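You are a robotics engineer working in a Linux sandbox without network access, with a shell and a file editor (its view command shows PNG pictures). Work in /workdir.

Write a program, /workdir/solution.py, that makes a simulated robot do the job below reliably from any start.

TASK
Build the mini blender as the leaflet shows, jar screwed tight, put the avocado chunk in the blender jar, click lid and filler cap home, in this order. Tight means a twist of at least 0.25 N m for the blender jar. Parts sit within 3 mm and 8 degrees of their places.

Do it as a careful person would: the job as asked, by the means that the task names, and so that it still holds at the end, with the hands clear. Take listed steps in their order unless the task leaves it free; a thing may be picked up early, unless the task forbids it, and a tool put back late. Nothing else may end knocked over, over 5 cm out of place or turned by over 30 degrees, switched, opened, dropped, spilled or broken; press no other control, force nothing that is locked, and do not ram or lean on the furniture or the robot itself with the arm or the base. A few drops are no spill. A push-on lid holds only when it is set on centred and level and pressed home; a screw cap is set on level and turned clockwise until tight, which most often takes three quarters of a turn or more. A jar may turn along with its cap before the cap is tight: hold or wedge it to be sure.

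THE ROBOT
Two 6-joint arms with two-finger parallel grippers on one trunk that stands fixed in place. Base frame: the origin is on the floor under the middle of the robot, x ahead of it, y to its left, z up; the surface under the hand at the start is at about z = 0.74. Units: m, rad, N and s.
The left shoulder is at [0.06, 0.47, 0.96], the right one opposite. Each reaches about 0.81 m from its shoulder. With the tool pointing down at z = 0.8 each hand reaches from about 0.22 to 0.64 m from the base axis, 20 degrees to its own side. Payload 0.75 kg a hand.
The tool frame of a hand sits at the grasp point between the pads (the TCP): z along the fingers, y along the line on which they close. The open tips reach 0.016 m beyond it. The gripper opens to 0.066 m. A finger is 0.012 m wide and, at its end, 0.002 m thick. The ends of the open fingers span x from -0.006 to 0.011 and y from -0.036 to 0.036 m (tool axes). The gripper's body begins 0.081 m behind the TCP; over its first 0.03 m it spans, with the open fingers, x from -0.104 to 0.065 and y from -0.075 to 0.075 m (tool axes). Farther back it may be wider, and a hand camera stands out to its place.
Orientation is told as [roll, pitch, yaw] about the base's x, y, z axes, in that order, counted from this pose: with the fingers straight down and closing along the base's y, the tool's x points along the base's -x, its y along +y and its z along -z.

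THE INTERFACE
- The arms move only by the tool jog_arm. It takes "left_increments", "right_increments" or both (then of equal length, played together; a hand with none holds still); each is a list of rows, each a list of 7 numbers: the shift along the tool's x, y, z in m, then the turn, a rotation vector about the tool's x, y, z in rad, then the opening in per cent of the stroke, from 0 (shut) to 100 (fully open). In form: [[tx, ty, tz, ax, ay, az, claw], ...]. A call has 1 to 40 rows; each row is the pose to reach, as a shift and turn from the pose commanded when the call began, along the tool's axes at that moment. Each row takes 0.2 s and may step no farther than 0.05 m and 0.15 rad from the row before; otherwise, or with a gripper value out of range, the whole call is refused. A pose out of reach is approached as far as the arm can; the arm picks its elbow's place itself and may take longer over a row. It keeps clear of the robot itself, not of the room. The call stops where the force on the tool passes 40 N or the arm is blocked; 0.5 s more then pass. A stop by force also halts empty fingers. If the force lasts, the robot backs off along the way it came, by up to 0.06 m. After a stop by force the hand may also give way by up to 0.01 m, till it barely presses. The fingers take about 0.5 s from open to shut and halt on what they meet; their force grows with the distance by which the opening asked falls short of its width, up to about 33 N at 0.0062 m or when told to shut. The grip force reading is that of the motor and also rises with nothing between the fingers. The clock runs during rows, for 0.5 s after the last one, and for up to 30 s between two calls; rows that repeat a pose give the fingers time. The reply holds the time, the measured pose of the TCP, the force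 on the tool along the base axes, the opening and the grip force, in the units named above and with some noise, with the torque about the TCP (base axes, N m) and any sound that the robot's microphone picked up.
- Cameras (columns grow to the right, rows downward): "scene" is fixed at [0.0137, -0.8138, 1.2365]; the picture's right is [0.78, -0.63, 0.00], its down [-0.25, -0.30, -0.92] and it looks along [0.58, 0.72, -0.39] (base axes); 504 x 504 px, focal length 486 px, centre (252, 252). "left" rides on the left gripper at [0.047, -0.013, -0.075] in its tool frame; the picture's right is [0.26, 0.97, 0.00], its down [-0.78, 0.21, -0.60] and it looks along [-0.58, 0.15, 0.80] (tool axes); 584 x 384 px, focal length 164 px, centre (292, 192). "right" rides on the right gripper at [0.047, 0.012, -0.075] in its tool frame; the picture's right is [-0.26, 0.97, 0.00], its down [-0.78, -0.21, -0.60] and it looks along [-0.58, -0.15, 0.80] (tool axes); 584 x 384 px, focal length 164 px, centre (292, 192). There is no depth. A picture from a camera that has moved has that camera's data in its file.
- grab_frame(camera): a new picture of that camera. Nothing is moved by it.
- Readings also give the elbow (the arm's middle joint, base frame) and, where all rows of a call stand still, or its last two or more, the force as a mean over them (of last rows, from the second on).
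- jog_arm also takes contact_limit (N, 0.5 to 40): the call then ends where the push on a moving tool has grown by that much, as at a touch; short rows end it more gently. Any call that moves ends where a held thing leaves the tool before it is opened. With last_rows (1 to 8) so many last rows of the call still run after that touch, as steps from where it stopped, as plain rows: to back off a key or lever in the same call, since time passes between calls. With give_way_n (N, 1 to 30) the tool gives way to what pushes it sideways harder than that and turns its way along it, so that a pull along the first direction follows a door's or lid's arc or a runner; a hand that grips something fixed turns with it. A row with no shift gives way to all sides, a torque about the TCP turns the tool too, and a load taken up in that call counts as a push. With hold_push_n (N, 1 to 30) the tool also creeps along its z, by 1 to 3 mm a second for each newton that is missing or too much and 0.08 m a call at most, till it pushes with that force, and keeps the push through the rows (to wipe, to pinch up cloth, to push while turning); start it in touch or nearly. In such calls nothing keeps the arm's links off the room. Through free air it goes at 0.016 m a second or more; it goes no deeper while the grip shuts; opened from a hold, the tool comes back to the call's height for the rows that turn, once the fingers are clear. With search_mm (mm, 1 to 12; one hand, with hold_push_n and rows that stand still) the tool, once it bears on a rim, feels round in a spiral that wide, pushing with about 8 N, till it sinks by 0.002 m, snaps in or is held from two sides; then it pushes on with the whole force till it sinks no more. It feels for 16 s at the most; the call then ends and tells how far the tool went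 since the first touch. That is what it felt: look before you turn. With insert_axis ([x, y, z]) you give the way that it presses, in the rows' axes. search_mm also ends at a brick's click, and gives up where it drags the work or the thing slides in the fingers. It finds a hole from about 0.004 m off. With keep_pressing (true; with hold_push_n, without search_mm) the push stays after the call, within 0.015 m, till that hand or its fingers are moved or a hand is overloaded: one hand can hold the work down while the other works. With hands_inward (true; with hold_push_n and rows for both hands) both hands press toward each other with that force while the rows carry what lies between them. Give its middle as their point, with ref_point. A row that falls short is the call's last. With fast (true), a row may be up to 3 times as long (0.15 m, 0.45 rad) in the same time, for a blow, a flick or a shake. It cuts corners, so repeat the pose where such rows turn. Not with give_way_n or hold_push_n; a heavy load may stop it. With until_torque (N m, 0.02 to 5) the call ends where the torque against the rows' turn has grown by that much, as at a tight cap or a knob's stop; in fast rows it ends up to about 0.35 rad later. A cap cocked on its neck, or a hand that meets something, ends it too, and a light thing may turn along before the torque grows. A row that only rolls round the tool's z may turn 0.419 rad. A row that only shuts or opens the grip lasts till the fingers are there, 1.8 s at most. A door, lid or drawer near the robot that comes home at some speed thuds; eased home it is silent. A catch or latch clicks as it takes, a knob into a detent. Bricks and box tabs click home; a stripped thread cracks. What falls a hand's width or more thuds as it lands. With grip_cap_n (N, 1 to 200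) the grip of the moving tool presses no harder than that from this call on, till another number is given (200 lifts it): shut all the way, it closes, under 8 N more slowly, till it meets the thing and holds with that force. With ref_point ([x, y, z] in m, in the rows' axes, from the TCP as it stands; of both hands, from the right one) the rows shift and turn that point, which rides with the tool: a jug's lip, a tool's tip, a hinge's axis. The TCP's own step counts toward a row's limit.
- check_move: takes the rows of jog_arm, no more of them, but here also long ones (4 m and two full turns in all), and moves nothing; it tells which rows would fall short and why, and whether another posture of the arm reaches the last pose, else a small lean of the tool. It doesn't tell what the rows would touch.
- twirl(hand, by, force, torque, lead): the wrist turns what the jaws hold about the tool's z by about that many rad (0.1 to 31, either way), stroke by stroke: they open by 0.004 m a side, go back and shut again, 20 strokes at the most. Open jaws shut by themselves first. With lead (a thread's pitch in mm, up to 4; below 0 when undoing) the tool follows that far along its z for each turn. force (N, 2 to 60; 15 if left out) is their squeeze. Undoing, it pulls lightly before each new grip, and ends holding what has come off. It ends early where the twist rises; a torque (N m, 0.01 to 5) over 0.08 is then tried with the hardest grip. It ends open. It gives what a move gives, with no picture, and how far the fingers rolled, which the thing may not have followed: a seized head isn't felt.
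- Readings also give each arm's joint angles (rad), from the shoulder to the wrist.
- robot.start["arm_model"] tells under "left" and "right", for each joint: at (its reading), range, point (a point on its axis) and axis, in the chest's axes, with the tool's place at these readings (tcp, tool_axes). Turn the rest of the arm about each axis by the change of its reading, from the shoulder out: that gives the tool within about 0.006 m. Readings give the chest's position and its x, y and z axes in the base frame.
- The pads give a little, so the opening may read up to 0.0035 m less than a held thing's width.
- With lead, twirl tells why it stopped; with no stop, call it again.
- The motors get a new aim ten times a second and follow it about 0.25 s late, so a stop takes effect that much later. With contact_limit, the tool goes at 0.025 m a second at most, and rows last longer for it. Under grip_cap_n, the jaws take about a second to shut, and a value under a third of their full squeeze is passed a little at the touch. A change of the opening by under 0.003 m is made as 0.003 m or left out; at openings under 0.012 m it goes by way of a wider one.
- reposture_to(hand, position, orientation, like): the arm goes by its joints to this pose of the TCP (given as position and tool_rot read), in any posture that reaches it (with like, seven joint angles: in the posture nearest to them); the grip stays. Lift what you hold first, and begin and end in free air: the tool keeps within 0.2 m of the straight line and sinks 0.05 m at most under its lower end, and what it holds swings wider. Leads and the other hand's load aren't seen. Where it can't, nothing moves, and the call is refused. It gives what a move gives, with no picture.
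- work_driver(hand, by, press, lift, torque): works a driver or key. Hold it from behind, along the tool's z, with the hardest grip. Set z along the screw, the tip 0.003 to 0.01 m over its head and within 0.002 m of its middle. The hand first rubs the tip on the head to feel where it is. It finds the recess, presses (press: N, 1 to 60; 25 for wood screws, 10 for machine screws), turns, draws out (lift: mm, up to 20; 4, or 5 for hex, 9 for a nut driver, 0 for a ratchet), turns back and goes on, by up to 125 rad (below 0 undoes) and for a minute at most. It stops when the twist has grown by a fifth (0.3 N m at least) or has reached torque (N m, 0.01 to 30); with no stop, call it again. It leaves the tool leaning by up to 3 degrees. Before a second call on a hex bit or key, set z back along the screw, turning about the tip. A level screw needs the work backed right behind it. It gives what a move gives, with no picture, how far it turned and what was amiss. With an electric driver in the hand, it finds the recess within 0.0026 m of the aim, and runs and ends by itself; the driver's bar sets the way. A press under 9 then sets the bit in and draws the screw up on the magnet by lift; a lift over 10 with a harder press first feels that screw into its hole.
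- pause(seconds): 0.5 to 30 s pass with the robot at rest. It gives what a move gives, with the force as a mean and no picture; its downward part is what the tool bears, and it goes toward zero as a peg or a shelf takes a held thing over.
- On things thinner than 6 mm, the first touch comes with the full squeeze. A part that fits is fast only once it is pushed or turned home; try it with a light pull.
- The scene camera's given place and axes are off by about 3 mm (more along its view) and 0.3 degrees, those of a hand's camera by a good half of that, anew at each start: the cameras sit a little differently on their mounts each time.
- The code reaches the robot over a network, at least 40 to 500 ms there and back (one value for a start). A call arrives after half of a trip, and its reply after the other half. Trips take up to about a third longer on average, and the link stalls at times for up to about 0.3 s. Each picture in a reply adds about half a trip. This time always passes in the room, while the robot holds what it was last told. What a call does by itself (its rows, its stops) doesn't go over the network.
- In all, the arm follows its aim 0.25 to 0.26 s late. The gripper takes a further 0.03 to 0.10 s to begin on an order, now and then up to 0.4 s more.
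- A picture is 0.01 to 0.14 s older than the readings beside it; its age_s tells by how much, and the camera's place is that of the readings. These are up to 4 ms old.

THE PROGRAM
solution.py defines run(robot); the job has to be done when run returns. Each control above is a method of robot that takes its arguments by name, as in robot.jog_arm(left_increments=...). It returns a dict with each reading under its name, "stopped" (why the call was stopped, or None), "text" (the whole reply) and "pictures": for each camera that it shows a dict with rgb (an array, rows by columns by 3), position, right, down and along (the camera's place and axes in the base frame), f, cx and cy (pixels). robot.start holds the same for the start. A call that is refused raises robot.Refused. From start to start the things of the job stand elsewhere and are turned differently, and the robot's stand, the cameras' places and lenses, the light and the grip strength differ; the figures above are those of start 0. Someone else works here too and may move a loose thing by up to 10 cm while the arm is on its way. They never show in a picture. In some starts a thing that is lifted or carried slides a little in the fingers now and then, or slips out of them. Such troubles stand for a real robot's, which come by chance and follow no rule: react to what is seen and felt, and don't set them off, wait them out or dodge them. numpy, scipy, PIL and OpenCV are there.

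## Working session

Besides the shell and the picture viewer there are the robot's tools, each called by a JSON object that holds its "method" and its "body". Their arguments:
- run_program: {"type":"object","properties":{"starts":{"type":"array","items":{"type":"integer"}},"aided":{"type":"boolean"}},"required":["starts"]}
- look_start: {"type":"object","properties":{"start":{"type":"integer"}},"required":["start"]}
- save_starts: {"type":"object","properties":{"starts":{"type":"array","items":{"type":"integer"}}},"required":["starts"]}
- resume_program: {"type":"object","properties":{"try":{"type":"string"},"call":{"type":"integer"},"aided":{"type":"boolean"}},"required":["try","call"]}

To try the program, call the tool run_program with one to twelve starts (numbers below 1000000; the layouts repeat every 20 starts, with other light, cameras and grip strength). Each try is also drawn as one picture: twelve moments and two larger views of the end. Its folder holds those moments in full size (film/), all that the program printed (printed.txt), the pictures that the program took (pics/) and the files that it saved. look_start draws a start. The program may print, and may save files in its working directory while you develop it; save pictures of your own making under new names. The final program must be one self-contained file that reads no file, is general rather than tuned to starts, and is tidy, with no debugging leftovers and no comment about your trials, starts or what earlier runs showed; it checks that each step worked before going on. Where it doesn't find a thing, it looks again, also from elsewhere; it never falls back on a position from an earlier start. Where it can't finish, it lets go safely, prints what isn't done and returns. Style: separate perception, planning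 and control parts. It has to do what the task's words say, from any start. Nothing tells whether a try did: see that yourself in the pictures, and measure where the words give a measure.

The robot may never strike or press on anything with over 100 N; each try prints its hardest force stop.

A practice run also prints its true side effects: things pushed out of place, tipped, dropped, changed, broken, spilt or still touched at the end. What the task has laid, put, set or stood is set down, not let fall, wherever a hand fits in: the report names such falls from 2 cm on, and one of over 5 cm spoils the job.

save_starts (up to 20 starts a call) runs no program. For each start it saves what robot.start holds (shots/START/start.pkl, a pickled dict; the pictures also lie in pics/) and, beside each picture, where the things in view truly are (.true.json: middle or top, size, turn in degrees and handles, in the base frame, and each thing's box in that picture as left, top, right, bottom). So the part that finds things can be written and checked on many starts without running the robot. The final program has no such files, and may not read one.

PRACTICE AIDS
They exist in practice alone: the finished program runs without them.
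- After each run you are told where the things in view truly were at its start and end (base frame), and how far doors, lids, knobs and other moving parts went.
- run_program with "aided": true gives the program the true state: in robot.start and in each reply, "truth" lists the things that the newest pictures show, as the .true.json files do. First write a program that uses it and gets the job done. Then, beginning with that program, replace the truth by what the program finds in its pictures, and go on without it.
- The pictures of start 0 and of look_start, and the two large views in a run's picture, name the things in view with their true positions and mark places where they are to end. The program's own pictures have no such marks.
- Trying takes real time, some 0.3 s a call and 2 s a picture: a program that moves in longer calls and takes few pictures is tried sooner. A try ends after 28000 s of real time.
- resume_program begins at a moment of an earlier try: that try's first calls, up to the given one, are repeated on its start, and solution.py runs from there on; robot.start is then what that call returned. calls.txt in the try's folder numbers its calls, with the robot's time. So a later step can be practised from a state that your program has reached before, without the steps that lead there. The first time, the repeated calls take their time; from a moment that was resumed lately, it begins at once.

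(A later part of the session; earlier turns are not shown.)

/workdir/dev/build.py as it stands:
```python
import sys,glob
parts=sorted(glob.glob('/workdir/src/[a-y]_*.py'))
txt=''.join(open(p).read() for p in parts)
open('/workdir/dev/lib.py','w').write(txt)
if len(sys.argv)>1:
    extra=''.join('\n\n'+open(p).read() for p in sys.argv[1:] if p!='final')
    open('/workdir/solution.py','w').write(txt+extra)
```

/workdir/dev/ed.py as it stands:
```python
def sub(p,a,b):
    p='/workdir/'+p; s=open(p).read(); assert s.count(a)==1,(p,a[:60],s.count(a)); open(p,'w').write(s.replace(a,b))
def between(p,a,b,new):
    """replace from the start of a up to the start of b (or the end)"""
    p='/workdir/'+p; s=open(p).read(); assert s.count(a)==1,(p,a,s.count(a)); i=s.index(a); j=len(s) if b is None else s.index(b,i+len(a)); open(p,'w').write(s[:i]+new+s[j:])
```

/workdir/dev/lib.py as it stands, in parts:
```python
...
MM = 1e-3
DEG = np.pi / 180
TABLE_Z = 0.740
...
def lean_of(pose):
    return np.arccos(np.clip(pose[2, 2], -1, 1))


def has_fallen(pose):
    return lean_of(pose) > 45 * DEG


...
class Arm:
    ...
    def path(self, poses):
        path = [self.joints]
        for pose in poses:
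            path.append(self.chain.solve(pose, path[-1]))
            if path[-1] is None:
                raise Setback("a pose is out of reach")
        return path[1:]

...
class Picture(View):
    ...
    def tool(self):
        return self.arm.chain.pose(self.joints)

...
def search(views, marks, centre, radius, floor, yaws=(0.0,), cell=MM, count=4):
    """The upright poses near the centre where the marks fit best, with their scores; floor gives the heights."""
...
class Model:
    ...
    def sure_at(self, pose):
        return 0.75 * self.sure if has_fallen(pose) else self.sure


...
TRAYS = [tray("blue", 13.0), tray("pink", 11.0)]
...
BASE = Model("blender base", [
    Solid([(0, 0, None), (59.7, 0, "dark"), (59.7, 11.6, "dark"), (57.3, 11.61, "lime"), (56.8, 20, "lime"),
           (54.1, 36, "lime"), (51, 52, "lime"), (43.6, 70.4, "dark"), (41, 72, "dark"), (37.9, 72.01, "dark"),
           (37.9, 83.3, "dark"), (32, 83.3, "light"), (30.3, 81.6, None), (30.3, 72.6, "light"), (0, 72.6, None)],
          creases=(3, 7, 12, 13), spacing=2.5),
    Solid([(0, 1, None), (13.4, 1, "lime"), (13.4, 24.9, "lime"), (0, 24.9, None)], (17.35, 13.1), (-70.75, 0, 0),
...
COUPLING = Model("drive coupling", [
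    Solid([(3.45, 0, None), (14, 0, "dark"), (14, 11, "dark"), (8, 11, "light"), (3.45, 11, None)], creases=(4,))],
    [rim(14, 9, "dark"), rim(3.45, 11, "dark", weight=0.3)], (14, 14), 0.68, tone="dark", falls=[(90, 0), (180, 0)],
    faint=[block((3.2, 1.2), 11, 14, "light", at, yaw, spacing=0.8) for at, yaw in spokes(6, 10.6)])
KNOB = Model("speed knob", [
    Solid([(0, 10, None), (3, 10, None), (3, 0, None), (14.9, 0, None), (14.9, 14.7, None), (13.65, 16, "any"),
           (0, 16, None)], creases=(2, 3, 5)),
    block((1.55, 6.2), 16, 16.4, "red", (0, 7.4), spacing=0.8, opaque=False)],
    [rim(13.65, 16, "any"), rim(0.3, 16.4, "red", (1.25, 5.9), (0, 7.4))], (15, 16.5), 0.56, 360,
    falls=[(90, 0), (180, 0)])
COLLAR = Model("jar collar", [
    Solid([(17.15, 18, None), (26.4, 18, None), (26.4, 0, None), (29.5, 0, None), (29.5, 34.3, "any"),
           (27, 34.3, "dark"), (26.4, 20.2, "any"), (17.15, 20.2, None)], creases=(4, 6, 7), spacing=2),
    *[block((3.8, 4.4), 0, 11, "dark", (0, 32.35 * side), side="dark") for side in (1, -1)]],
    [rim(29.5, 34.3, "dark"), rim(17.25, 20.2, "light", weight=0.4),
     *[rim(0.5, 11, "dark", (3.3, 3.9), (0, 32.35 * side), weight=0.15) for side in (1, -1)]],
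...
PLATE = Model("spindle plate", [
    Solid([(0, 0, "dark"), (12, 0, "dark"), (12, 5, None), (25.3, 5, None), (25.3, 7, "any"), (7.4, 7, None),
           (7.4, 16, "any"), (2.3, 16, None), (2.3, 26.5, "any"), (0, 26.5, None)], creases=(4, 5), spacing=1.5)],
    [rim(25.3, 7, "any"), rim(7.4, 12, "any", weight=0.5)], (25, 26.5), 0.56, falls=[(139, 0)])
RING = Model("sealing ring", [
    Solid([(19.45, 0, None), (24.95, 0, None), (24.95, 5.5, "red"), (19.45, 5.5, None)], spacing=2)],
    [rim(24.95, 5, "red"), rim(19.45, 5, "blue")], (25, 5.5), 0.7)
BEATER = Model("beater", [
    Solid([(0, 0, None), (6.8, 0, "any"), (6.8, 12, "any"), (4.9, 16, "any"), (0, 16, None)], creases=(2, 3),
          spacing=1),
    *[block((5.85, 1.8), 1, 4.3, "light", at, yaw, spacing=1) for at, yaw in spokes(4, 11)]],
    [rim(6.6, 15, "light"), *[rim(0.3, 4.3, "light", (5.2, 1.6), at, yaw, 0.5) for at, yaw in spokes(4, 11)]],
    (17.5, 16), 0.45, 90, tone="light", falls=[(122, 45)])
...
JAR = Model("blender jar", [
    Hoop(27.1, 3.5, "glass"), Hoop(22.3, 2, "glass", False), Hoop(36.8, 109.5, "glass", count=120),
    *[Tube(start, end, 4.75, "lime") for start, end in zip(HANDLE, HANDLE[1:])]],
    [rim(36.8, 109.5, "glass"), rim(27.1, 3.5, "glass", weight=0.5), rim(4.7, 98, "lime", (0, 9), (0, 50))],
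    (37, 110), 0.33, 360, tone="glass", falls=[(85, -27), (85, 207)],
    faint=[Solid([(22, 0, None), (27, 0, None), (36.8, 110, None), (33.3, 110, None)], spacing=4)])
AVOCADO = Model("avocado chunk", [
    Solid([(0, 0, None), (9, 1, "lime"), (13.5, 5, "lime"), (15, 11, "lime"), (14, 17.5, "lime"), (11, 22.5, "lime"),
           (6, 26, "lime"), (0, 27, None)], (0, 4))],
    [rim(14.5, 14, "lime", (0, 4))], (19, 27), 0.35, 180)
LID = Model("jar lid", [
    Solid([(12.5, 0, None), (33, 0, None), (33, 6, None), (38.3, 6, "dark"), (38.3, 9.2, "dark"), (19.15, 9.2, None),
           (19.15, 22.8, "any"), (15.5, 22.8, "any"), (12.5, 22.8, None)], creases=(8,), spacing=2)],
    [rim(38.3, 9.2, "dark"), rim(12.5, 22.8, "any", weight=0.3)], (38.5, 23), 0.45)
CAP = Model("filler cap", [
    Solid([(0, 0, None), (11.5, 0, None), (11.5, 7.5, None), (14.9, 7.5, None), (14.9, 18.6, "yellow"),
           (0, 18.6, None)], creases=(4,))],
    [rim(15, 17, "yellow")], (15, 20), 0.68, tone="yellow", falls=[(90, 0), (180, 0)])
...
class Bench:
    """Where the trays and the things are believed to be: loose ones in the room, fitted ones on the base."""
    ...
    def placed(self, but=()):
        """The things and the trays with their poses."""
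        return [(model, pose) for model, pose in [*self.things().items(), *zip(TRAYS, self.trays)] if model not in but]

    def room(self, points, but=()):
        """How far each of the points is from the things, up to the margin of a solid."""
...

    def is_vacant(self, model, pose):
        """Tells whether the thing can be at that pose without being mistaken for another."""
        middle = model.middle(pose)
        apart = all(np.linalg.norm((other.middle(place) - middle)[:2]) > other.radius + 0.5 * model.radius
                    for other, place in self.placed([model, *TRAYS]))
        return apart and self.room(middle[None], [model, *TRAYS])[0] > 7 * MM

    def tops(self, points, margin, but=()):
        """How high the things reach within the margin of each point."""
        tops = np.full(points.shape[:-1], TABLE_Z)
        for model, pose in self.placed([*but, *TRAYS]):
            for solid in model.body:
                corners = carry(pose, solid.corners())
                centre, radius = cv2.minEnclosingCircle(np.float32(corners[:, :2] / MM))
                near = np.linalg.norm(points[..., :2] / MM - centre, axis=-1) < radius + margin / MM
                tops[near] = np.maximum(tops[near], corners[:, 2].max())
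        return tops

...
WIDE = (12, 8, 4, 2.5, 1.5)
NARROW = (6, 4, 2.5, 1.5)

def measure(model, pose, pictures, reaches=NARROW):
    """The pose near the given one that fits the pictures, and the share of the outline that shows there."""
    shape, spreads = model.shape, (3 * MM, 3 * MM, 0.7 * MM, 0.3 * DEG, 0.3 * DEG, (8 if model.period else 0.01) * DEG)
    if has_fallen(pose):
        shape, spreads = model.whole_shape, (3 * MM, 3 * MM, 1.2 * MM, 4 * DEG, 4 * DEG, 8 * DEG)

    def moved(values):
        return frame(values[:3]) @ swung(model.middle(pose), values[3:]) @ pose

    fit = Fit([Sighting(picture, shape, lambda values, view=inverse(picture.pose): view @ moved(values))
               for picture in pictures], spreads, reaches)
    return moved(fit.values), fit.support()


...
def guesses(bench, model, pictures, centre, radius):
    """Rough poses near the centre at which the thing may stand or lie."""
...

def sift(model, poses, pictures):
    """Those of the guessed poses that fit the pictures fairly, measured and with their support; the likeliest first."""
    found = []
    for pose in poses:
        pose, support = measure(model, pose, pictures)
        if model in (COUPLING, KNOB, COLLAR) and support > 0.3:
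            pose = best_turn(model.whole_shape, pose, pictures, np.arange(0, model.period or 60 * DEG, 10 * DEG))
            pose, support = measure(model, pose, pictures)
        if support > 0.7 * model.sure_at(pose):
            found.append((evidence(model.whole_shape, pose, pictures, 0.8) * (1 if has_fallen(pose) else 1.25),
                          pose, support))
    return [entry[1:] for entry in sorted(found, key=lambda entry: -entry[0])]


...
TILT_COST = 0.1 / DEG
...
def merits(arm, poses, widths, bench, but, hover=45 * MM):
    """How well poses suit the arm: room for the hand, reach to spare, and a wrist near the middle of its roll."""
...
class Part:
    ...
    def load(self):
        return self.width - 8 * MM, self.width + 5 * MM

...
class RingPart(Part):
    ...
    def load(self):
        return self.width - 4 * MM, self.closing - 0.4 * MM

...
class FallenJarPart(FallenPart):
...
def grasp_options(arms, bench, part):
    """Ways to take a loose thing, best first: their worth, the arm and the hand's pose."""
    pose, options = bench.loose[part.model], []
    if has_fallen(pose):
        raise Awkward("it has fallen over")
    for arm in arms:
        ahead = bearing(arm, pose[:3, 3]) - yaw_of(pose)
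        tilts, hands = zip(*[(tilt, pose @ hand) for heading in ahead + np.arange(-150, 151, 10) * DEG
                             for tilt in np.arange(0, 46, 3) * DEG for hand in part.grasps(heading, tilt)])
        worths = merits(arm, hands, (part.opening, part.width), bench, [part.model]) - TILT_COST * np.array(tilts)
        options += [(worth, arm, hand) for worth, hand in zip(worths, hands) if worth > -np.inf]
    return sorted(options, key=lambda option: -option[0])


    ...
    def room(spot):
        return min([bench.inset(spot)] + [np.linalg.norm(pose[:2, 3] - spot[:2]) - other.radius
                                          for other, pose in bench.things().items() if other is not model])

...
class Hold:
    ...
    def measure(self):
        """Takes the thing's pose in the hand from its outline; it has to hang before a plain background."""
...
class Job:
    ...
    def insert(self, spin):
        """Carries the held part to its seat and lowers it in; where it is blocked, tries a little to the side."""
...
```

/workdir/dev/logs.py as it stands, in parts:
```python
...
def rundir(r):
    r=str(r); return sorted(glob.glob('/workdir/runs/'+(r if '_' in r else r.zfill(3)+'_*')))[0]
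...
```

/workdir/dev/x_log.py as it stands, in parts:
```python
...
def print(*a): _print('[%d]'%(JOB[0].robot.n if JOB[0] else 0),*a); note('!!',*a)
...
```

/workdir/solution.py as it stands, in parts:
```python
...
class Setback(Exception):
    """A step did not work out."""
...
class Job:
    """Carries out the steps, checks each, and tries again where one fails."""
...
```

View /tmp/a.png

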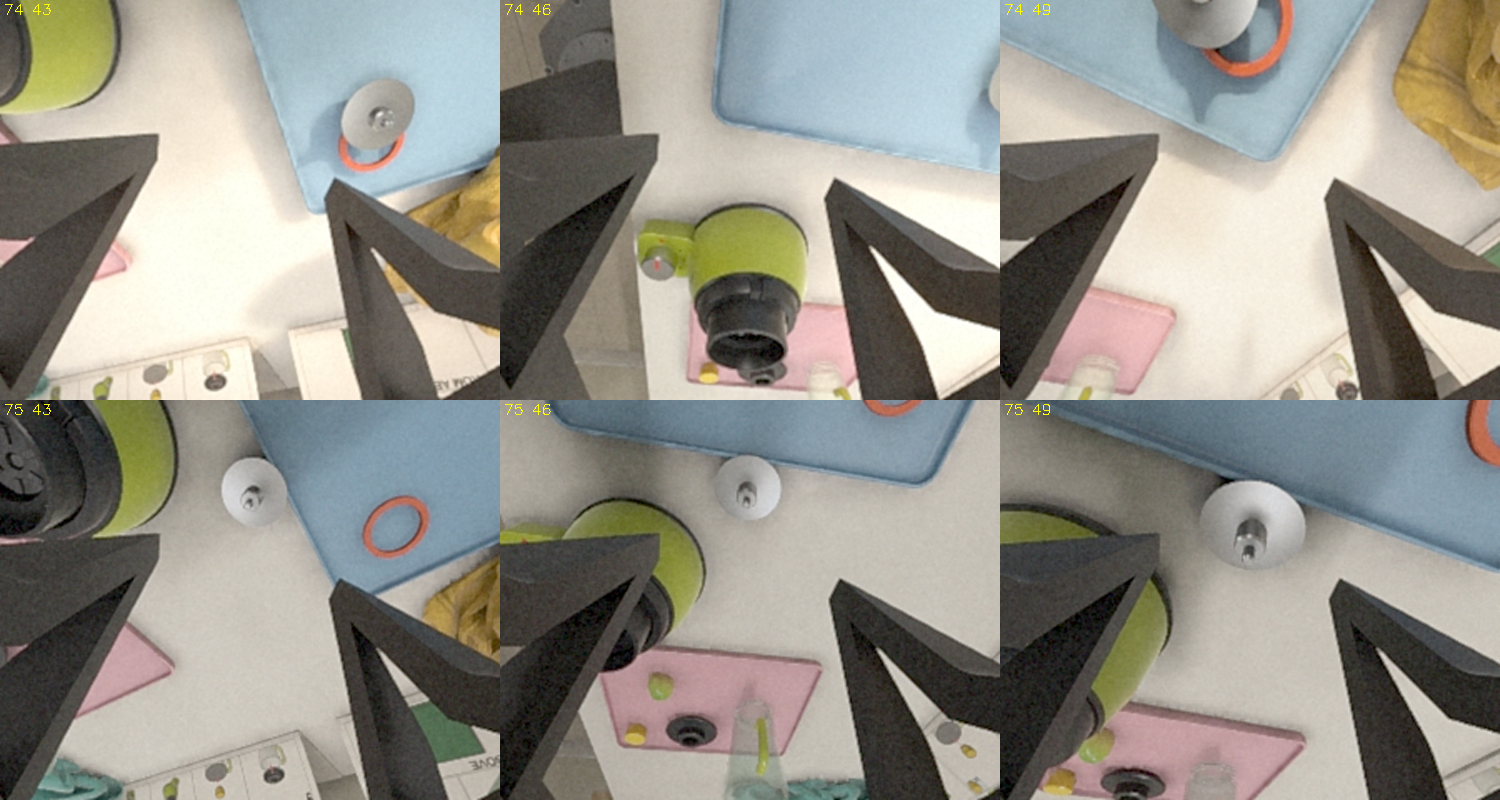

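```bash
cd /workdir && sed -n '/^def search/,/^def [a-z]*(/p' src/c_vision.py | head -70; sed -n '/^class Fit/,/^class Imprint/p' src/c_vision.py | head -75
```

```text
def search(views, marks, centre, radius, floor, yaws=(0.0,), cell=MM, count=4):
    """The upright poses near the centre where the marks fit best, with their scores; floor gives the heights."""
    margin = max(np.linalg.norm(mark.points, axis=1).max() for mark in marks)
    steps = np.arange(-radius - margin, radius + margin, cell)
    grid = np.dstack(np.meshgrid(centre[0] + steps, centre[1] + steps))
    heights = floor(grid)
    fields = {key: edge_field(views, np.dstack([grid, heights + key[0]]), key[1])
              for key in {(mark.height, mark.tone) for mark in marks}}
    scores = np.zeros((len(yaws),) + heights.shape, np.float32)
    for score, yaw in zip(scores, yaws):
        for mark in marks:
            field, kernels = fields[mark.height, mark.tone], mark.kernels(yaw, cell)
            for k in (0, 1):
                score += cv2.filter2D(field[..., k], -1, kernels[..., k], borderType=cv2.BORDER_CONSTANT)
    best = scores.max(0) / sum(mark.weights.sum() for mark in marks)
    best[np.linalg.norm(grid - centre[:2], axis=2) > radius] = -1
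    found = []
    for _ in range(count):
        at = np.unravel_index(best.argmax(), best.shape)
        if best[at] > 0:
            found.append((best[at], upright(*grid[at], heights[at], yaws[scores[:, at[0], at[1]].argmax()])))
        best[np.linalg.norm(grid - grid[at], axis=2) < 0.8 * margin] = -1
    return found
class Fit:
    """Adjusts unknowns, each expected within its spread of zero, until the outlines lie on the pictures' edges."""

    def __init__(self, sightings, spreads, reaches=(6, 4, 2.5, 1.5)):
        spreads = np.array(spreads, float)
        scaled = np.zeros(len(spreads))
        for reach in reaches:
            slopes = []
            for sighting in sightings:
                pose = sighting.place(scaled * spreads)
                sighting.match(pose, reach)
                slopes.append(np.array([twist_between(pose, sighting.place((scaled + step) * spreads))
                                        for step in 1e-3 * np.eye(len(spreads))]).T / 1e-3)
            for spread in (reach, 0.7 * reach, 0.5 * reach, 0.5 * reach):
                matrix, vector = np.eye(len(spreads)), scaled.copy()
                for sighting, slope in zip(sightings, slopes):
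                    own_matrix, own_vector = sighting.equations(sighting.place(scaled * spreads), spread)
                    matrix += slope.T @ own_matrix @ slope
                    vector += slope.T @ own_vector
                scaled -= np.linalg.solve(matrix, vector)
        self.sightings = sightings
        self.values = scaled * spreads
        self.doubts = np.sqrt(np.diag(np.linalg.inv(matrix))) * spreads

    def support(self, sightings=None):
        """The share of the outlines that lies on edges; short outlines count for less."""
        expected = matched = 0.0
        for sighting in sightings or self.sightings:
            close = np.abs(sighting.misses(sighting.place(self.values))) < 1
            expected += sighting.shares.sum()
            matched += np.sum(sighting.shares * np.minimum(2 * sighting.trust, 1) * close)
        return matched / max(expected, 20.0)


def gradients(colours, floor):
    """The slopes of the colours along the columns and the rows, as shares of what counts as a faint edge."""
    scale = 8 * (0.8 + 0.012 * floor)[..., None]
    return [cv2.Sobel(colours, -1, *order) / scale for order in ((1, 0), (0, 1))]


def line_field(across, along):
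    """The doubled direction of the edges, whichever side is brighter; its length nears 1 on clear ones."""
    field = np.dstack([(across ** 2 - along ** 2).mean(2), 2 * (across * along).mean(2)])
    return field / (1 + (across ** 2 + along ** 2).mean(2, keepdims=True))


class Imprint:
```

```bash
cd /workdir && cp -r src backup/src_$(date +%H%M) && cp dev/lib.py dev/lib_old.py && cat > /tmp/e.py <<'EOF'
import sys; sys.path.insert(0,'/workdir/dev')
from ed import *
sub('src/d_models.py','falls=[(85, -27), (85, 207)]','falls=[(85, -27), (85, 207), (56, -90)]')
between('src/e_scene.py','    def is_vacant(','    def tops(','''    def is_vacant(self, model, pose):
        """Tells whether the thing can be at that pose without being mistaken for another; the ring may be under it."""
        middle = model.middle(pose)
        apart = all(np.linalg.norm((other.middle(place) - middle)[:2])
                    > (10 * MM if other is RING else other.radius + 0.5 * model.radius)
                    for other, place in self.placed([model, *TRAYS]))
        return apart and self.room(middle[None], [model, RING, *TRAYS])[0] > 7 * MM

''')
between('src/e_scene.py','def measure(model','    def moved(values):','''def measure(model, pose, pictures, reaches=NARROW, propped=False):
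    """The pose near the given one that fits the pictures, and the share of the outline that shows there."""
    lift, lean = (4 * MM, 10 * DEG) if propped else (0.7 * MM, 0.3 * DEG)
    shape, spreads = model.shape, (3 * MM, 3 * MM, lift, lean, lean, (8 if model.period else 0.01) * DEG)
    if has_fallen(pose):
        shape, spreads = model.whole_shape, (3 * MM, 3 * MM, 1.2 * MM, 4 * DEG, 4 * DEG, 8 * DEG)

''')
sub('src/e_scene.py','''def sift(model, poses, pictures):''','''def prop(model, pose, support, pictures):
    """The pose and support of a thing that may stand on something low, or lean on it."""
    free, free_support = measure(model, pose, pictures, WIDE, propped=True)
    lift = model.middle(free)[2] - model.middle(pose)[2]
    likely = -MM < lift < 14 * MM and (lift > 3 * MM or lean_of(free) > 6 * DEG) and not has_fallen(free)
    return (free, free_support) if likely and free_support > support + 0.1 else (pose, support)


def sift(model, poses, pictures):''')
sub('src/e_scene.py','''        if support > 0.7 * model.sure_at(pose):
''','''        if support > 0.5 * model.sure and len(pictures) > 1 and not has_fallen(pose) and model is not BASE:
            pose, support = prop(model, pose, support, pictures)
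        if support > 0.7 * model.sure_at(pose):
''')
sub('src/f_plan.py','''        worths = merits(arm, hands, (part.opening, part.width), bench, [part.model]) - TILT_COST * np.array(tilts)
''','''        slants = np.abs(np.array(hands)[:, 2, 1])  # of the line on which the fingers close
        worths = merits(arm, hands, (part.opening, part.width), bench, [part.model]) - TILT_COST * (tilts + 3 * slants)
''')
EOF
python3 /tmp/e.py; python3 dev/build.py dev/x_log.py; cat > dev/f19.py <<'EOF'
# replay of find episodes: python3 f19.py RUN_startS [model] [max]
from logs import *
import re,time
ALL=(COUPLING,KNOB,COLLAR,PLATE,RING,BEATER,LID,CAP,BASE,JAR,AVOCADO); MODELS={m.name:m for m in ALL}
TN={COUPLING:'drive coupling',KNOB:'speed knob',COLLAR:'jar collar',PLATE:'spindle plate',RING:'sealing ring',BEATER:'blunt beater',LID:'jar lid',CAP:'filler cap',BASE:'mini blender base',JAR:'blender jar',AVOCADO:'avocado chunk'}
def bench_of(e):
    b=Bench(e['bench']['trays']); b.loose={MODELS[k]:p for k,p in e['bench']['loose'].items()}; b.fitted={MODELS[k]:p for k,p in e['bench']['fitted'].items()}; return b
def episodes(run):
    L,pics=load(run)
    for l in open(rundir(run)+'/notes.txt'):
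        m=re.search(r'sift #(\d+) ([a-z ]+?)( L| *$)',l)
        if m and int(m.group(1))>=0: k=int(m.group(1)); yield MODELS[m.group(2).strip()],pics[k-2:k+1],bench_of(L['pics'][k]),l
if __name__=='__main__':
  for run in sys.argv[2:]:
    cnt={}
    for m,ps,b,l in episodes(run):
        cnt[m]=cnt.get(m,0)+1
        if cnt[m]>int(sys.argv[1]): continue
        spot=np.r_[np.mean([p.tool[:2,3] for p in ps],0),TABLE_Z]; t=ps[-1].truth[TN[m]]; c=np.array(t['centre'])
        r=sift(m,guesses(b,m,ps,spot,0.15 if cnt[m]%2 else 0.03),ps)
        print(run[-2:],'#%d'%ps[-1].index,m.name.split()[-1][:6],'t%d d%.0f |'%(t['tilt'],1000*np.linalg.norm((c-spot)[:2])),'; '.join('L%.0f %.2f%s e%.0f z%+.0f'%(lean_of(p)/DEG,s,'*'*int(s>m.sure_at(p)),1000*np.linalg.norm((m.middle(p)-c)[:2]),1000*(m.middle(p)-c)[2]) for p,s in r[:3]))
EOF
python3 dev/f19.py 6 047_start72 047_start74 047_start75
```

```text
72 #18 jar t55 d97 | L52 0.55* e8 z+14; L75 0.32* e13 z-8; L86 0.22 e228 z-11
72 #21 jar t55 d14 | L53 0.46* e7 z+13; L73 0.19 e7 z-6
72 #24 jar t55 d63 | L53 0.60* e8 z+12; L82 0.18 e122 z-12
72 #27 jar t55 d83 | 
72 #30 jar t55 d5 | L88 0.25* e106 z-12; L53 0.45* e7 z+13; L75 0.19 e8 z-8
72 #33 jar t55 d165 | 
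74 #27 knob t0 d20 | L0 0.88* e6 z+2; L178 0.58* e6 z-0; L82 0.51* e128 z+12
74 #30 knob t0 d6 | L0 0.87* e6 z+1; L177 0.63* e6 z-0; L0 0.43 e18 z+1
74 #45 plate t0 d98 | L0 0.87* e6 z-2; L146 0.40 e6 z-6; L137 0.34 e185 z-7
74 #48 plate t0 d185 | 
74 #51 plate t0 d61 | L0 0.90* e7 z-0; L139 0.47* e111 z-12; L141 0.34 e63 z-7
74 #54 plate t0 d80 | 
74 #57 plate t0 d121 | L1 0.88* e7 z+0; L139 0.35 e171 z-11; L136 0.30 e92 z-11
74 #60 plate t0 d86 | 
75 #32 collar t0 d44 | L1 0.83* e4 z-1; L177 0.56* e5 z-2
75 #35 collar t0 d4 | L0 0.85* e4 z-1; L174 0.55* e5 z-3
75 #45 plate t16 d8 | L17 0.87* e4 z-0; L137 0.41 e126 z+0; L138 0.39 e4 z-5
75 #48 plate t16 d5 | L15 0.83* e4 z-1
75 #52 plate t16 d5 | L16 0.84* e4 z-1; L140 0.39 e126 z+0; L141 0.37 e4 z-4
75 #55 plate t16 d5 | L15 0.82* e4 z-0; L139 0.30 e6 z-4
75 #59 plate t16 d4 | L17 0.84* e4 z-0; L137 0.43* e125 z+0; L142 0.36 e4 z-4
75 #62 plate t16 d4 | L16 0.85* e4 z-1; L139 0.32 e6 z-4
```

```bash
cd /workdir && python3 dev/f19.py 2 $(grep -l "sift" runs/04[1-4]*/notes.txt runs/047_start7[136]/notes.txt | cut -d/ -f2) | cut -c1-100 | awk '{ok=($7 ~ /\*/ && substr($8,2)+0<12)} {print (ok?"ok ":"?? ") $0}' > /tmp/o.txt; grep -c "^ok" /tmp/o.txt; grep "^??" /tmp/o.txt | cut -c4-; echo; grep "^ok" /tmp/o.txt | awk '{t=substr($5,2)+0; l=substr($8,2)+0} (l-t>5||t-l>5)' | cut -c4-
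```

```text
0
40 #55 jar t0 d21 | L0 0.76* e18 z+0
40 #58 jar t0 d18 | L0 0.78* e18 z+1
43 #46 beater t0 d51 | L0 0.88* e6 z+2; L125 0.51* e6 z+2; L125 0.25 e127 z-3
43 #49 beater t0 d7 | L0 0.81* e6 z+2; L125 0.43* e6 z+2
46 #31 collar t0 d67 | L1 0.71* e3 z-1; L177 0.59* e3 z-2; L91 0.29 e6 z+11
46 #34 collar t0 d3 | L0 0.80* e3 z-1; L179 0.57* e3 z-1
48 #60 jar t89 d130 | L83 0.31* e93 z+8; L60 0.31* e37 z+27; L82 0.35* e10 z+3
48 #63 jar t89 d93 | L83 0.19 e92 z+9; L82 0.18 e88 z+9
59 #27 knob t0 d79 | L0 0.85* e8 z+2; L179 0.72* e8 z-2; L174 0.46* e4 z+1
59 #30 knob t0 d9 | L0 0.85* e8 z+2; L178 0.64* e8 z-1
42 #66 jar t2 d25 | L55 0.25* e55 z-32
42 #69 jar t0 d138 | 
49 #26 knob t0 d69 | L0 0.97* e5 z+3; L176 0.80* e5 z-0; L177 0.81* e6 z+1
49 #29 knob t0 d6 | L0 1.00* e5 z+2; L174 0.67* e6 z+0; L89 0.30 e12 z+7
50 #68 cap t0 d3 | L0 1.00* e3 z-0; L179 0.46 e3 z+3; L92 0.45 e5 z+5
50 #71 cap t0 d3 | L0 0.99* e3 z+0; L0 1.00* e3 z+0; L0 0.99* e3 z+0
51 #68 lid t0 d6 | L1 0.91* e3 z+1
51 #71 lid t0 d4 | L0 0.87* e3 z+1
51 #26 knob t0 d79 | L0 0.84* e1 z+1; L178 0.66* e1 z-0; L76 0.63* e165 z+12
51 #29 knob t0 d1 | L0 0.91* e2 z+1; L177 0.70* e1 z-2; L84 0.32 e6 z+6
52 #63 chunk t0 d55 | L0 0.73* e4 z-0; L0 0.29 e11 z+1
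52 #66 chunk t0 d5 | L0 0.73* e5 z+0; L11 0.71* e3 z-0
53 #61 chunk t0 d9 | L0 0.82* e4 z+1
53 #64 chunk t0 d3 | L0 0.79* e4 z+1; L0 0.62* e3 z+1; L0 0.36* e7 z+1
54 #26 knob t0 d61 | L0 0.91* e6 z+1; L175 0.75* e6 z-1; L171 0.48* e163 z+1
54 #29 knob t0 d5 | L0 0.95* e6 z+2; L179 0.64* e6 z-0; L92 0.30 e9 z+6
61 #69 cap t0 d68 | L0 0.76* e4 z+0; L178 0.69* e2 z+3; L176 0.64* e2 z+2
61 #72 cap t0 d4 | L0 0.92* e4 z-0; L0 0.92* e4 z+0; L0 0.91* e4 z+0
62 #61 chunk t11 d10 | 
62 #64 chunk t11 d79 | 
64 #61 chunk t0 d2 | L0 0.79* e1 z+0
64 #64 chunk t0 d1 | L0 0.75* e1 z+0; L0 0.44* e3 z+1; L0 0.30 e7 z+1
66 #45 beater t0 d198 | L119 0.33 e263 z+5
66 #48 beater t0 d130 | 
67 #31 collar t0 d67 | L1 0.80* e2 z-0; L178 0.66* e2 z-1
67 #34 collar t0 d2 | L0 0.83* e2 z-1; L176 0.59* e2 z-2
69 #61 chunk t0 d3 | L0 0.71* e3 z+0
69 #64 chunk t0 d4 | L7 0.74* e5 z+0; L0 0.71* e3 z+1; L0 0.55* e3 z+1
71 #26 knob t180 d160 | L178 0.40 e287 z-0; L166 0.40 e134 z+3; L174 0.32 e222 z+0
71 #29 knob t180 d216 | 
71 #69 plate t0 d50 | L0 0.83* e2 z+0; L141 0.38 e3 z-1; L132 0.47* e173 z-1
71 #72 plate t0 d3 | L0 0.82* e2 z+0; L143 0.38 e2 z-2
71 #87 beater t18 d7 | L15 0.69* e2 z+0; L126 0.41* e5 z-4; L120 0.25 e141 z-9
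71 #90 beater t18 d1 | L16 0.67* e2 z+1; L126 0.39* e4 z-4
71 #113 lid t0 d1103 | 
71 #116 lid t0 d1130 | 
73 #22 coupli t0 d52 | L0 0.98* e6 z+1; L179 0.89* e6 z-1; L98 0.44 e6 z+5
73 #25 coupli t0 d6 | L0 1.00* e6 z+1; L179 0.86* e6 z-2; L90 0.39 e6 z+6
73 #42 plate t140 d23 | L135 0.92* e7 z+1; L0 0.39 e7 z+2; L0 0.40 e139 z+7
73 #45 plate t140 d6 | L136 0.94* e6 z+1; L0 0.44 e6 z+2
76 #27 knob t180 d38 | L173 0.84* e5 z+0; L85 0.44* e108 z+7; L84 0.44* e59 z+11
76 #30 knob t180 d5 | L177 0.76* e4 z+0; L92 0.45* e5 z+5; L90 0.43* e6 z+5
76 #64 ring t0 d9 | L0 1.00* e5 z-1
76 #67 ring t0 d6 | L0 1.00* e5 z-1
76 #102 chunk t0 d1 | L0 0.79* e2 z+1
76 #105 chunk t0 d3 | L0 0.76* e2 z+1; L0 0.60* e2 z+1; L0 0.53* e4 z+1
```

```bash
cd /workdir && cat >> dev/x_drop.py <<'EOF'
_find0=Job.find; _miss=[0]
def _find1(j,m):
    if _miss[0]>=2: raise Setback('given up')
    try: _find0(j,m)
    except Setback: _miss[0]+=1; raise
Job.find=_find1
EOF
python3 dev/build.py dev/x_log.py dev/x_drop.py; python3 -c "import ast;ast.parse(open('solution.py').read())"
```

```text
(no output)
```

{"method": "run_program", "body": {"starts": [72,74,75,77,78,79], "aided": true}}

```text
start 72: the program ran to its end; ended at 1038 s after 647 calls; force stops 0; side effects: none; picture: runs/048_start72/film.png
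truly, at the start (base frame, m): jar collar middle [0.4, 0.097, 0.762], turned -30.0 degrees; spindle plate middle [0.495, 0.202, 0.758], turned -70.0 degrees; sealing ring middle [0.487, 0.095, 0.748], turned -90.0 degrees; drive coupling middle [0.32, 0.087, 0.751], turned -90.0 degrees; speed knob middle [0.291, 0.164, 0.752], turned 153.0 degrees; blunt beater middle [0.387, 0.298, 0.748], turned 79.0 degrees; blender jar middle [0.468, -0.306, 0.799], turned -83.0 degrees; avocado chunk middle [0.324, -0.238, 0.757], turned 122.0 degrees; blender jar top [0.47, -0.321, 0.759], turned 97.0 degrees; jar lid middle [0.376, -0.338, 0.755], turned -83.0 degrees; filler cap middle [0.298, -0.358, 0.754], turned -83.0 degrees; mini blender base middle [0.445, -0.078, 0.782], turned -90.0 degrees; blue drying tray middle [0.405, 0.147, 0.747], turned -90.0 degrees; pink drying tray middle [0.39, -0.286, 0.746], turned -83.0 degrees; yellow t-shirt middle [0.621, 0.183, 0.771], its own corners (two of the hem, then the upper outer ends) [[0.701, 0.187, 0.741], [0.629, 0.179, 0.741], [0.573, 0.281, 0.741], [0.677, 0.106, 0.741]], the middle of its top edge [0.538, 0.206, 0.746], 21% lying open
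truly, at the end (base frame, m): jar collar middle [0.36, -0.045, 0.829], turned -93.0 degrees; spindle plate middle [0.36, -0.045, 0.84], turned -106.0 degrees; sealing ring middle [0.36, -0.045, 0.835], turned -109.0 degrees; speed knob middle [0.281, -0.041, 0.774], turned -92.0 degrees; blunt beater middle [0.36, -0.045, 0.853], turned 40.0 degrees; blender jar middle [0.373, -0.037, 0.893], turned -146.0 degrees; avocado chunk middle [0.36, -0.046, 0.874], turned -143.0 degrees; blender jar top [0.36, -0.045, 0.853], turned 34.0 degrees; jar lid middle [0.36, -0.045, 0.953], turned -54.0 degrees; filler cap middle [0.36, -0.045, 0.968], turned -55.0 degrees; pink drying tray middle [0.39, -0.286, 0.746], turned -83.0 degrees; hair towel middle [0.602, -0.561, 0.761], its own corners [[0.678, -0.485, 0.743], [0.61, -0.542, 0.743], [0.463, -0.507, 0.778], [0.566, -0.684, 0.746]], 28% lying open
[193] DROP jar collar row 25 z 140 from base 6
[255] DROP sealing ring row 12 z 74 from base 109
[256] Fit the sealing ring: it slipped out of the fingers.
[647] The job is done.

start 74: the program ran to its end; ended at 2099 s after 834 calls; force stops 0; side effects: none; picture: runs/048_start74/film.png
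truly, at the start (base frame, m): jar collar middle [0.45, 0.247, 0.762], turned -30.0 degrees; spindle plate middle [0.545, 0.352, 0.758], turned -70.0 degrees; sealing ring middle [0.537, 0.245, 0.748], turned -90.0 degrees; drive coupling middle [0.37, 0.237, 0.751], turned -90.0 degrees; speed knob middle [0.47, 0.342, 0.753], turned -171.0 degrees; blunt beater middle [0.351, 0.444, 0.748], turned -51.0 degrees; blender jar middle [0.529, -0.16, 0.799], turned -89.0 degrees; avocado chunk middle [0.393, -0.075, 0.757], turned 116.0 degrees; blender jar top [0.529, -0.175, 0.759], turned 91.0 degrees; jar lid middle [0.434, -0.181, 0.755], turned -89.0 degrees; filler cap middle [0.354, -0.192, 0.754], turned -89.0 degrees; pink drying tray middle [0.453, -0.131, 0.746], turned -89.0 degrees; mini blender base middle [0.495, 0.072, 0.782], turned -90.0 degrees; blue drying tray middle [0.455, 0.297, 0.747], turned -90.0 degrees
truly, at the end (base frame, m): jar collar middle [0.368, 0.056, 0.829], turned -91.0 degrees; spindle plate middle [0.367, 0.056, 0.84], turned -116.0 degrees; sealing ring middle [0.368, 0.055, 0.835], turned -121.0 degrees; speed knob middle [0.29, 0.057, 0.774], turned -92.0 degrees; blunt beater middle [0.386, 0.051, 0.849], turned -105.0 degrees; blender jar middle [0.529, -0.16, 0.799], turned -89.0 degrees; avocado chunk middle [0.393, -0.075, 0.757], turned 116.0 degrees; blender jar top [0.529, -0.175, 0.759], turned 91.0 degrees; jar lid middle [0.434, -0.181, 0.755], turned -89.0 degrees; filler cap middle [0.354, -0.192, 0.754], turned -89.0 degrees; blue drying tray middle [0.454, 0.297, 0.747], turned -90.0 degrees; brush cushion middle [0.533, -0.647, 0.746], turned -5.0 degrees
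[139] DROP speed knob row 6 z 83 from base 301
[140] Fit the speed knob: it slipped out of the fingers.
[265] DROP spindle plate row 7 z 76 from base 348
[266] Fit the spindle plate: it slipped out of the fingers.
[343] DROP sealing ring row 33 z 138 from base 8
[371] DROP beater row 39 z 153 from base 10
[387] Fit the beater: it does not click home.
[499] Fit the beater: no arm can take it.
[613] Fit the beater: no arm can take it.
[730] Fit the beater: no arm can take it.
[829] Fit the beater: no arm can take it.
[834] Not done: Fit the beater; Fit the blender jar; Screw the jar tight; Put the avocado chunk in; Fit the jar lid; Fit the filler cap.

start 75: the program ran to its end; ended at 4044 s after 1855 calls; force stops 0; side effects: none; picture: runs/048_start75/film.png
truly, at the start (base frame, m): jar collar middle [0.45, 0.147, 0.762], turned -30.0 degrees; spindle plate middle [0.545, 0.252, 0.758], turned -70.0 degrees; sealing ring middle [0.537, 0.145, 0.748], turned -90.0 degrees; drive coupling middle [0.37, 0.137, 0.751], turned -90.0 degrees; speed knob middle [0.342, 0.35, 0.748], turned -87.0 degrees; blunt beater middle [0.297, 0.265, 0.748], turned 175.0 degrees; blender jar middle [0.515, -0.261, 0.799], turned -90.0 degrees; avocado chunk middle [0.38, -0.175, 0.757], turned 115.0 degrees; blender jar top [0.515, -0.276, 0.759], turned 90.0 degrees; jar lid middle [0.42, -0.281, 0.755], turned -90.0 degrees; filler cap middle [0.34, -0.291, 0.754], turned -90.0 degrees; blue drying tray middle [0.455, 0.197, 0.747], turned -90.0 degrees; mini blender base middle [0.495, -0.028, 0.782], turned -90.0 degrees; pink drying tray middle [0.44, -0.231, 0.746], turned -90.0 degrees; yellow t-shirt middle [0.671, 0.233, 0.772], its own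 corners (two of the hem, then the upper outer ends) [[0.751, 0.237, 0.741], [0.679, 0.229, 0.741], [0.623, 0.331, 0.741], [0.727, 0.156, 0.741]], the middle of its top edge [0.588, 0.256, 0.746], 21% lying open
truly, at the end (base frame, m): jar collar middle [0.366, -0.019, 0.829], turned -91.0 degrees; spindle plate middle [0.366, -0.019, 0.84], turned -47.0 degrees; sealing ring middle [0.366, -0.019, 0.835], turned -69.0 degrees; speed knob middle [0.287, -0.018, 0.774], turned -93.0 degrees; blunt beater middle [0.366, -0.019, 0.853], turned 135.0 degrees; blender jar middle [0.484, -0.22, 0.769], turned 66.0 degrees; avocado chunk middle [0.378, -0.178, 0.757], turned 115.0 degrees; blender jar top [0.527, -0.223, 0.773], turned -114.0 degrees; jar lid middle [0.415, -0.287, 0.755], turned -92.0 degrees; filler cap middle [0.337, -0.294, 0.754], turned -90.0 degrees; pink drying tray middle [0.437, -0.234, 0.746], turned -90.0 degrees; hair towel middle [0.652, -0.511, 0.761], its own corners [[0.728, -0.435, 0.743], [0.66, -0.492, 0.743], [0.514, -0.457, 0.778], [0.616, -0.633, 0.746]], 28% lying open
[193] DROP jar collar row 14 z 87 from base 127
[194] Fit the jar collar: it slipped out of the fingers.
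[270] DROP spindle plate row 19 z 76 from base 121
[271] Fit the spindle plate: it slipped out of the fingers.
[356] DROP sealing ring row 12 z 74 from base 125
[357] Fit the sealing ring: it slipped out of the fingers.
[492] Fit the blender jar: it slid in the fingers.
[554] Fit the blender jar: it slipped out of the fingers.
[989] Fit the blender jar: it does not come to lie so that it can be taken.
[1419] Fit the blender jar: it does not come to lie so that it can be taken.
[1851] Fit the blender jar: it does not come to lie so that it can be taken.
[1855] Not done: Fit the blender jar; Screw the jar tight; Put the avocado chunk in; Fit the jar lid; Fit the filler cap.

start 77: the program ran to its end; ended at 1366 s after 412 calls; force stops 0; side effects: none; picture: runs/048_start77/film.png
truly, at the start (base frame, m): jar collar middle [0.45, 0.097, 0.762], turned -30.0 degrees; spindle plate middle [0.545, 0.202, 0.758], turned -70.0 degrees; sealing ring middle [0.537, 0.095, 0.748], turned -90.0 degrees; drive coupling middle [0.37, 0.087, 0.751], turned -90.0 degrees; speed knob middle [0.417, 0.298, 0.748], turned 174.0 degrees; blunt beater middle [0.373, 0.199, 0.752], turned -145.0 degrees; blender jar middle [0.507, -0.321, 0.799], turned -85.0 degrees; avocado chunk middle [0.366, -0.246, 0.757], turned 120.0 degrees; blender jar top [0.508, -0.336, 0.759], turned 95.0 degrees; jar lid middle [0.414, -0.349, 0.755], turned -85.0 degrees; filler cap middle [0.335, -0.365, 0.754], turned -85.0 degrees; pink drying tray middle [0.43, -0.297, 0.746], turned -85.0 degrees; blue drying tray middle [0.455, 0.147, 0.747], turned -90.0 degrees; mini blender base middle [0.495, -0.078, 0.782], turned -90.0 degrees; hair towel middle [0.652,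 -0.561, 0.761], its own corners [[0.728, -0.485, 0.743], [0.66, -0.542, 0.743], [0.513, -0.507, 0.778], [0.616, -0.684, 0.746]], 28% lying open; yellow t-shirt middle [0.671, 0.183, 0.771], its own corners (two of the hem, then the upper outer ends) [[0.751, 0.187, 0.741], [0.679, 0.179, 0.741], [0.623, 0.281, 0.741], [0.727, 0.106, 0.741]], the middle of its top edge [0.588, 0.206, 0.746], 21% lying open
truly, at the end (base frame, m): jar collar middle [0.45, 0.097, 0.762], turned -30.0 degrees; spindle plate middle [0.545, 0.202, 0.758], turned -70.0 degrees; sealing ring middle [0.537, 0.095, 0.748], turned -90.0 degrees; drive coupling middle [0.371, 0.085, 0.751], turned -93.0 degrees; speed knob middle [0.417, 0.298, 0.748], turned 174.0 degrees; blunt beater middle [0.373, 0.199, 0.752], turned -145.0 degrees; blender jar middle [0.507, -0.321, 0.799], turned -85.0 degrees; avocado chunk middle [0.366, -0.246, 0.757], turned 120.0 degrees; blender jar top [0.508, -0.336, 0.759], turned 95.0 degrees; jar lid middle [0.414, -0.349, 0.755], turned -85.0 degrees; filler cap middle [0.335, -0.365, 0.754], turned -85.0 degrees; pink drying tray middle [0.43, -0.297, 0.746], turned -85.0 degrees
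[88] DROP drive coupling row 10 z 114 from base 112
[89] Fit the drive coupling: it slipped out of the fingers.
[253] Fit the drive coupling: the drive coupling is not to be found.
[405] Fit the drive coupling: the drive coupling is not to be found.
[407] Fit the drive coupling: given up.
[409] Fit the drive coupling: given up.
[412] Not done: Fit the drive coupling; Fit the speed knob; Fit the jar collar; Fit the spindle plate; Fit the sealing ring; Fit the beater; Fit the blender jar; Screw the jar tight; Put the avocado chunk in; Fit the jar lid; Fit the filler cap.

start 78: the program ran to its end; ended at 1256 s after 399 calls; force stops 2, the hardest at 50 N; side effects: none; picture: runs/048_start78/film.png
truly, at the start (base frame, m): jar collar middle [0.5, 0.247, 0.762], turned -30.0 degrees; spindle plate middle [0.595, 0.352, 0.758], turned -70.0 degrees; sealing ring middle [0.587, 0.245, 0.748], turned -90.0 degrees; drive coupling middle [0.42, 0.237, 0.751], turned -90.0 degrees; speed knob middle [0.54, 0.45, 0.748], turned 80.0 degrees; blunt beater middle [0.473, 0.378, 0.753], turned 2.0 degrees; blender jar middle [0.542, -0.16, 0.799], turned -92.0 degrees; avocado chunk middle [0.41, -0.069, 0.757], turned 113.0 degrees; blender jar top [0.541, -0.175, 0.759], turned 88.0 degrees; jar lid middle [0.446, -0.176, 0.755], turned -92.0 degrees; filler cap middle [0.366, -0.184, 0.754], turned -92.0 degrees; pink drying tray middle [0.468, -0.127, 0.746], turned -92.0 degrees; mini blender base middle [0.545, 0.072, 0.782], turned -90.0 degrees; blue drying tray middle [0.505, 0.297, 0.747], turned -90.0 degrees
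truly, at the end (base frame, m): jar collar middle [0.5, 0.247, 0.762], turned -30.0 degrees; spindle plate middle [0.595, 0.352, 0.758], turned -70.0 degrees; sealing ring middle [0.587, 0.245, 0.748], turned -90.0 degrees; drive coupling middle [0.414, 0.061, 0.824], turned -112.0 degrees; speed knob middle [0.54, 0.45, 0.748], turned 80.0 degrees; blunt beater middle [0.473, 0.378, 0.753], turned 2.0 degrees; blender jar middle [0.542, -0.16, 0.799], turned -92.0 degrees; avocado chunk middle [0.41, -0.069, 0.757], turned 113.0 degrees; blender jar top [0.541, -0.175, 0.759], turned 88.0 degrees; jar lid middle [0.446, -0.176, 0.755], turned -92.0 degrees; filler cap middle [0.366, -0.184, 0.754], turned -92.0 degrees; blue drying tray middle [0.505, 0.297, 0.747], turned -90.0 degrees
[92] DROP drive coupling row 26 z 119 from base 9
[115] Fit the drive coupling: it does not click home.
[262] Fit the drive coupling: the drive coupling is not to be found.
[392] Fit the drive coupling: the drive coupling is not to be found.
[394] Fit the drive coupling: given up.
[396] Fit the drive coupling: given up.
[399] Not done: Fit the drive coupling; Fit the speed knob; Fit the jar collar; Fit the spindle plate; Fit the sealing ring; Fit the beater; Fit the blender jar; Screw the jar tight; Put the avocado chunk in; Fit the jar lid; Fit the filler cap.

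start 79: the program ran to its end; ended at 1588 s after 895 calls; force stops 0; side effects: none; picture: runs/048_start79/film.png
truly, at the start (base frame, m): jar collar middle [0.45, 0.197, 0.762], turned -30.0 degrees; spindle plate middle [0.545, 0.302, 0.758], turned -70.0 degrees; sealing ring middle [0.537, 0.195, 0.748], turned -90.0 degrees; drive coupling middle [0.37, 0.187, 0.751], turned -90.0 degrees; speed knob middle [0.294, 0.335, 0.748], turned 90.0 degrees; blunt beater middle [0.411, 0.402, 0.748], turned -39.0 degrees; blender jar middle [0.524, -0.241, 0.799], turned -94.0 degrees; avocado chunk middle [0.396, -0.145, 0.757], turned 111.0 degrees; blender jar top [0.523, -0.256, 0.759], turned 86.0 degrees; jar lid middle [0.428, -0.254, 0.755], turned -94.0 degrees; filler cap middle [0.347, -0.258, 0.754], turned -94.0 degrees; pink drying tray middle [0.451, -0.205, 0.746], turned -94.0 degrees; blue drying tray middle [0.455, 0.247, 0.747], turned -90.0 degrees; mini blender base middle [0.495, 0.022, 0.782], turned -90.0 degrees
truly, at the end (base frame, m): jar collar middle [0.36, -0.012, 0.829], turned -91.0 degrees; spindle plate middle [0.361, -0.012, 0.84], turned -117.0 degrees; sealing ring middle [0.36, -0.012, 0.835], turned -70.0 degrees; speed knob middle [0.282, -0.012, 0.774], turned -89.0 degrees; blunt beater middle [0.361, -0.012, 0.853], turned -94.0 degrees; blender jar middle [0.375, -0.011, 0.893], turned -173.0 degrees; avocado chunk middle [0.367, -0.021, 0.874], turned -135.0 degrees; blender jar top [0.36, -0.012, 0.853], turned 7.0 degrees; jar lid middle [0.36, -0.012, 0.953], turned -65.0 degrees; filler cap middle [0.36, -0.012, 0.968], turned -74.0 degrees; blue drying tray middle [0.456, 0.246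, 0.747], turned -90.0 degrees; pink drying tray middle [0.451, -0.205, 0.746], turned -94.0 degrees
[87] DROP drive coupling row 16 z 82 from base 117
[88] Fit the drive coupling: it slipped out of the fingers.
[179] DROP speed knob row 46 z 112 from base 75
[180] Fit the speed knob: it slipped out of the fingers.
[348] DROP jar collar row 10 z 83 from base 170
[349] Fit the jar collar: it slipped out of the fingers.
[459] DROP sealing ring row 27 z 143 from base 25
[460] Fit the sealing ring: it slipped out of the fingers.
[726] DROP avocado chunk row 39 z 243 from base 2
[727] Put the avocado chunk in: it slipped out of the fingers.
[811] DROP filler cap row 17 z 112 from base 136
[812] Fit the filler cap: it slipped out of the fingers.
[895] The job is done.
```

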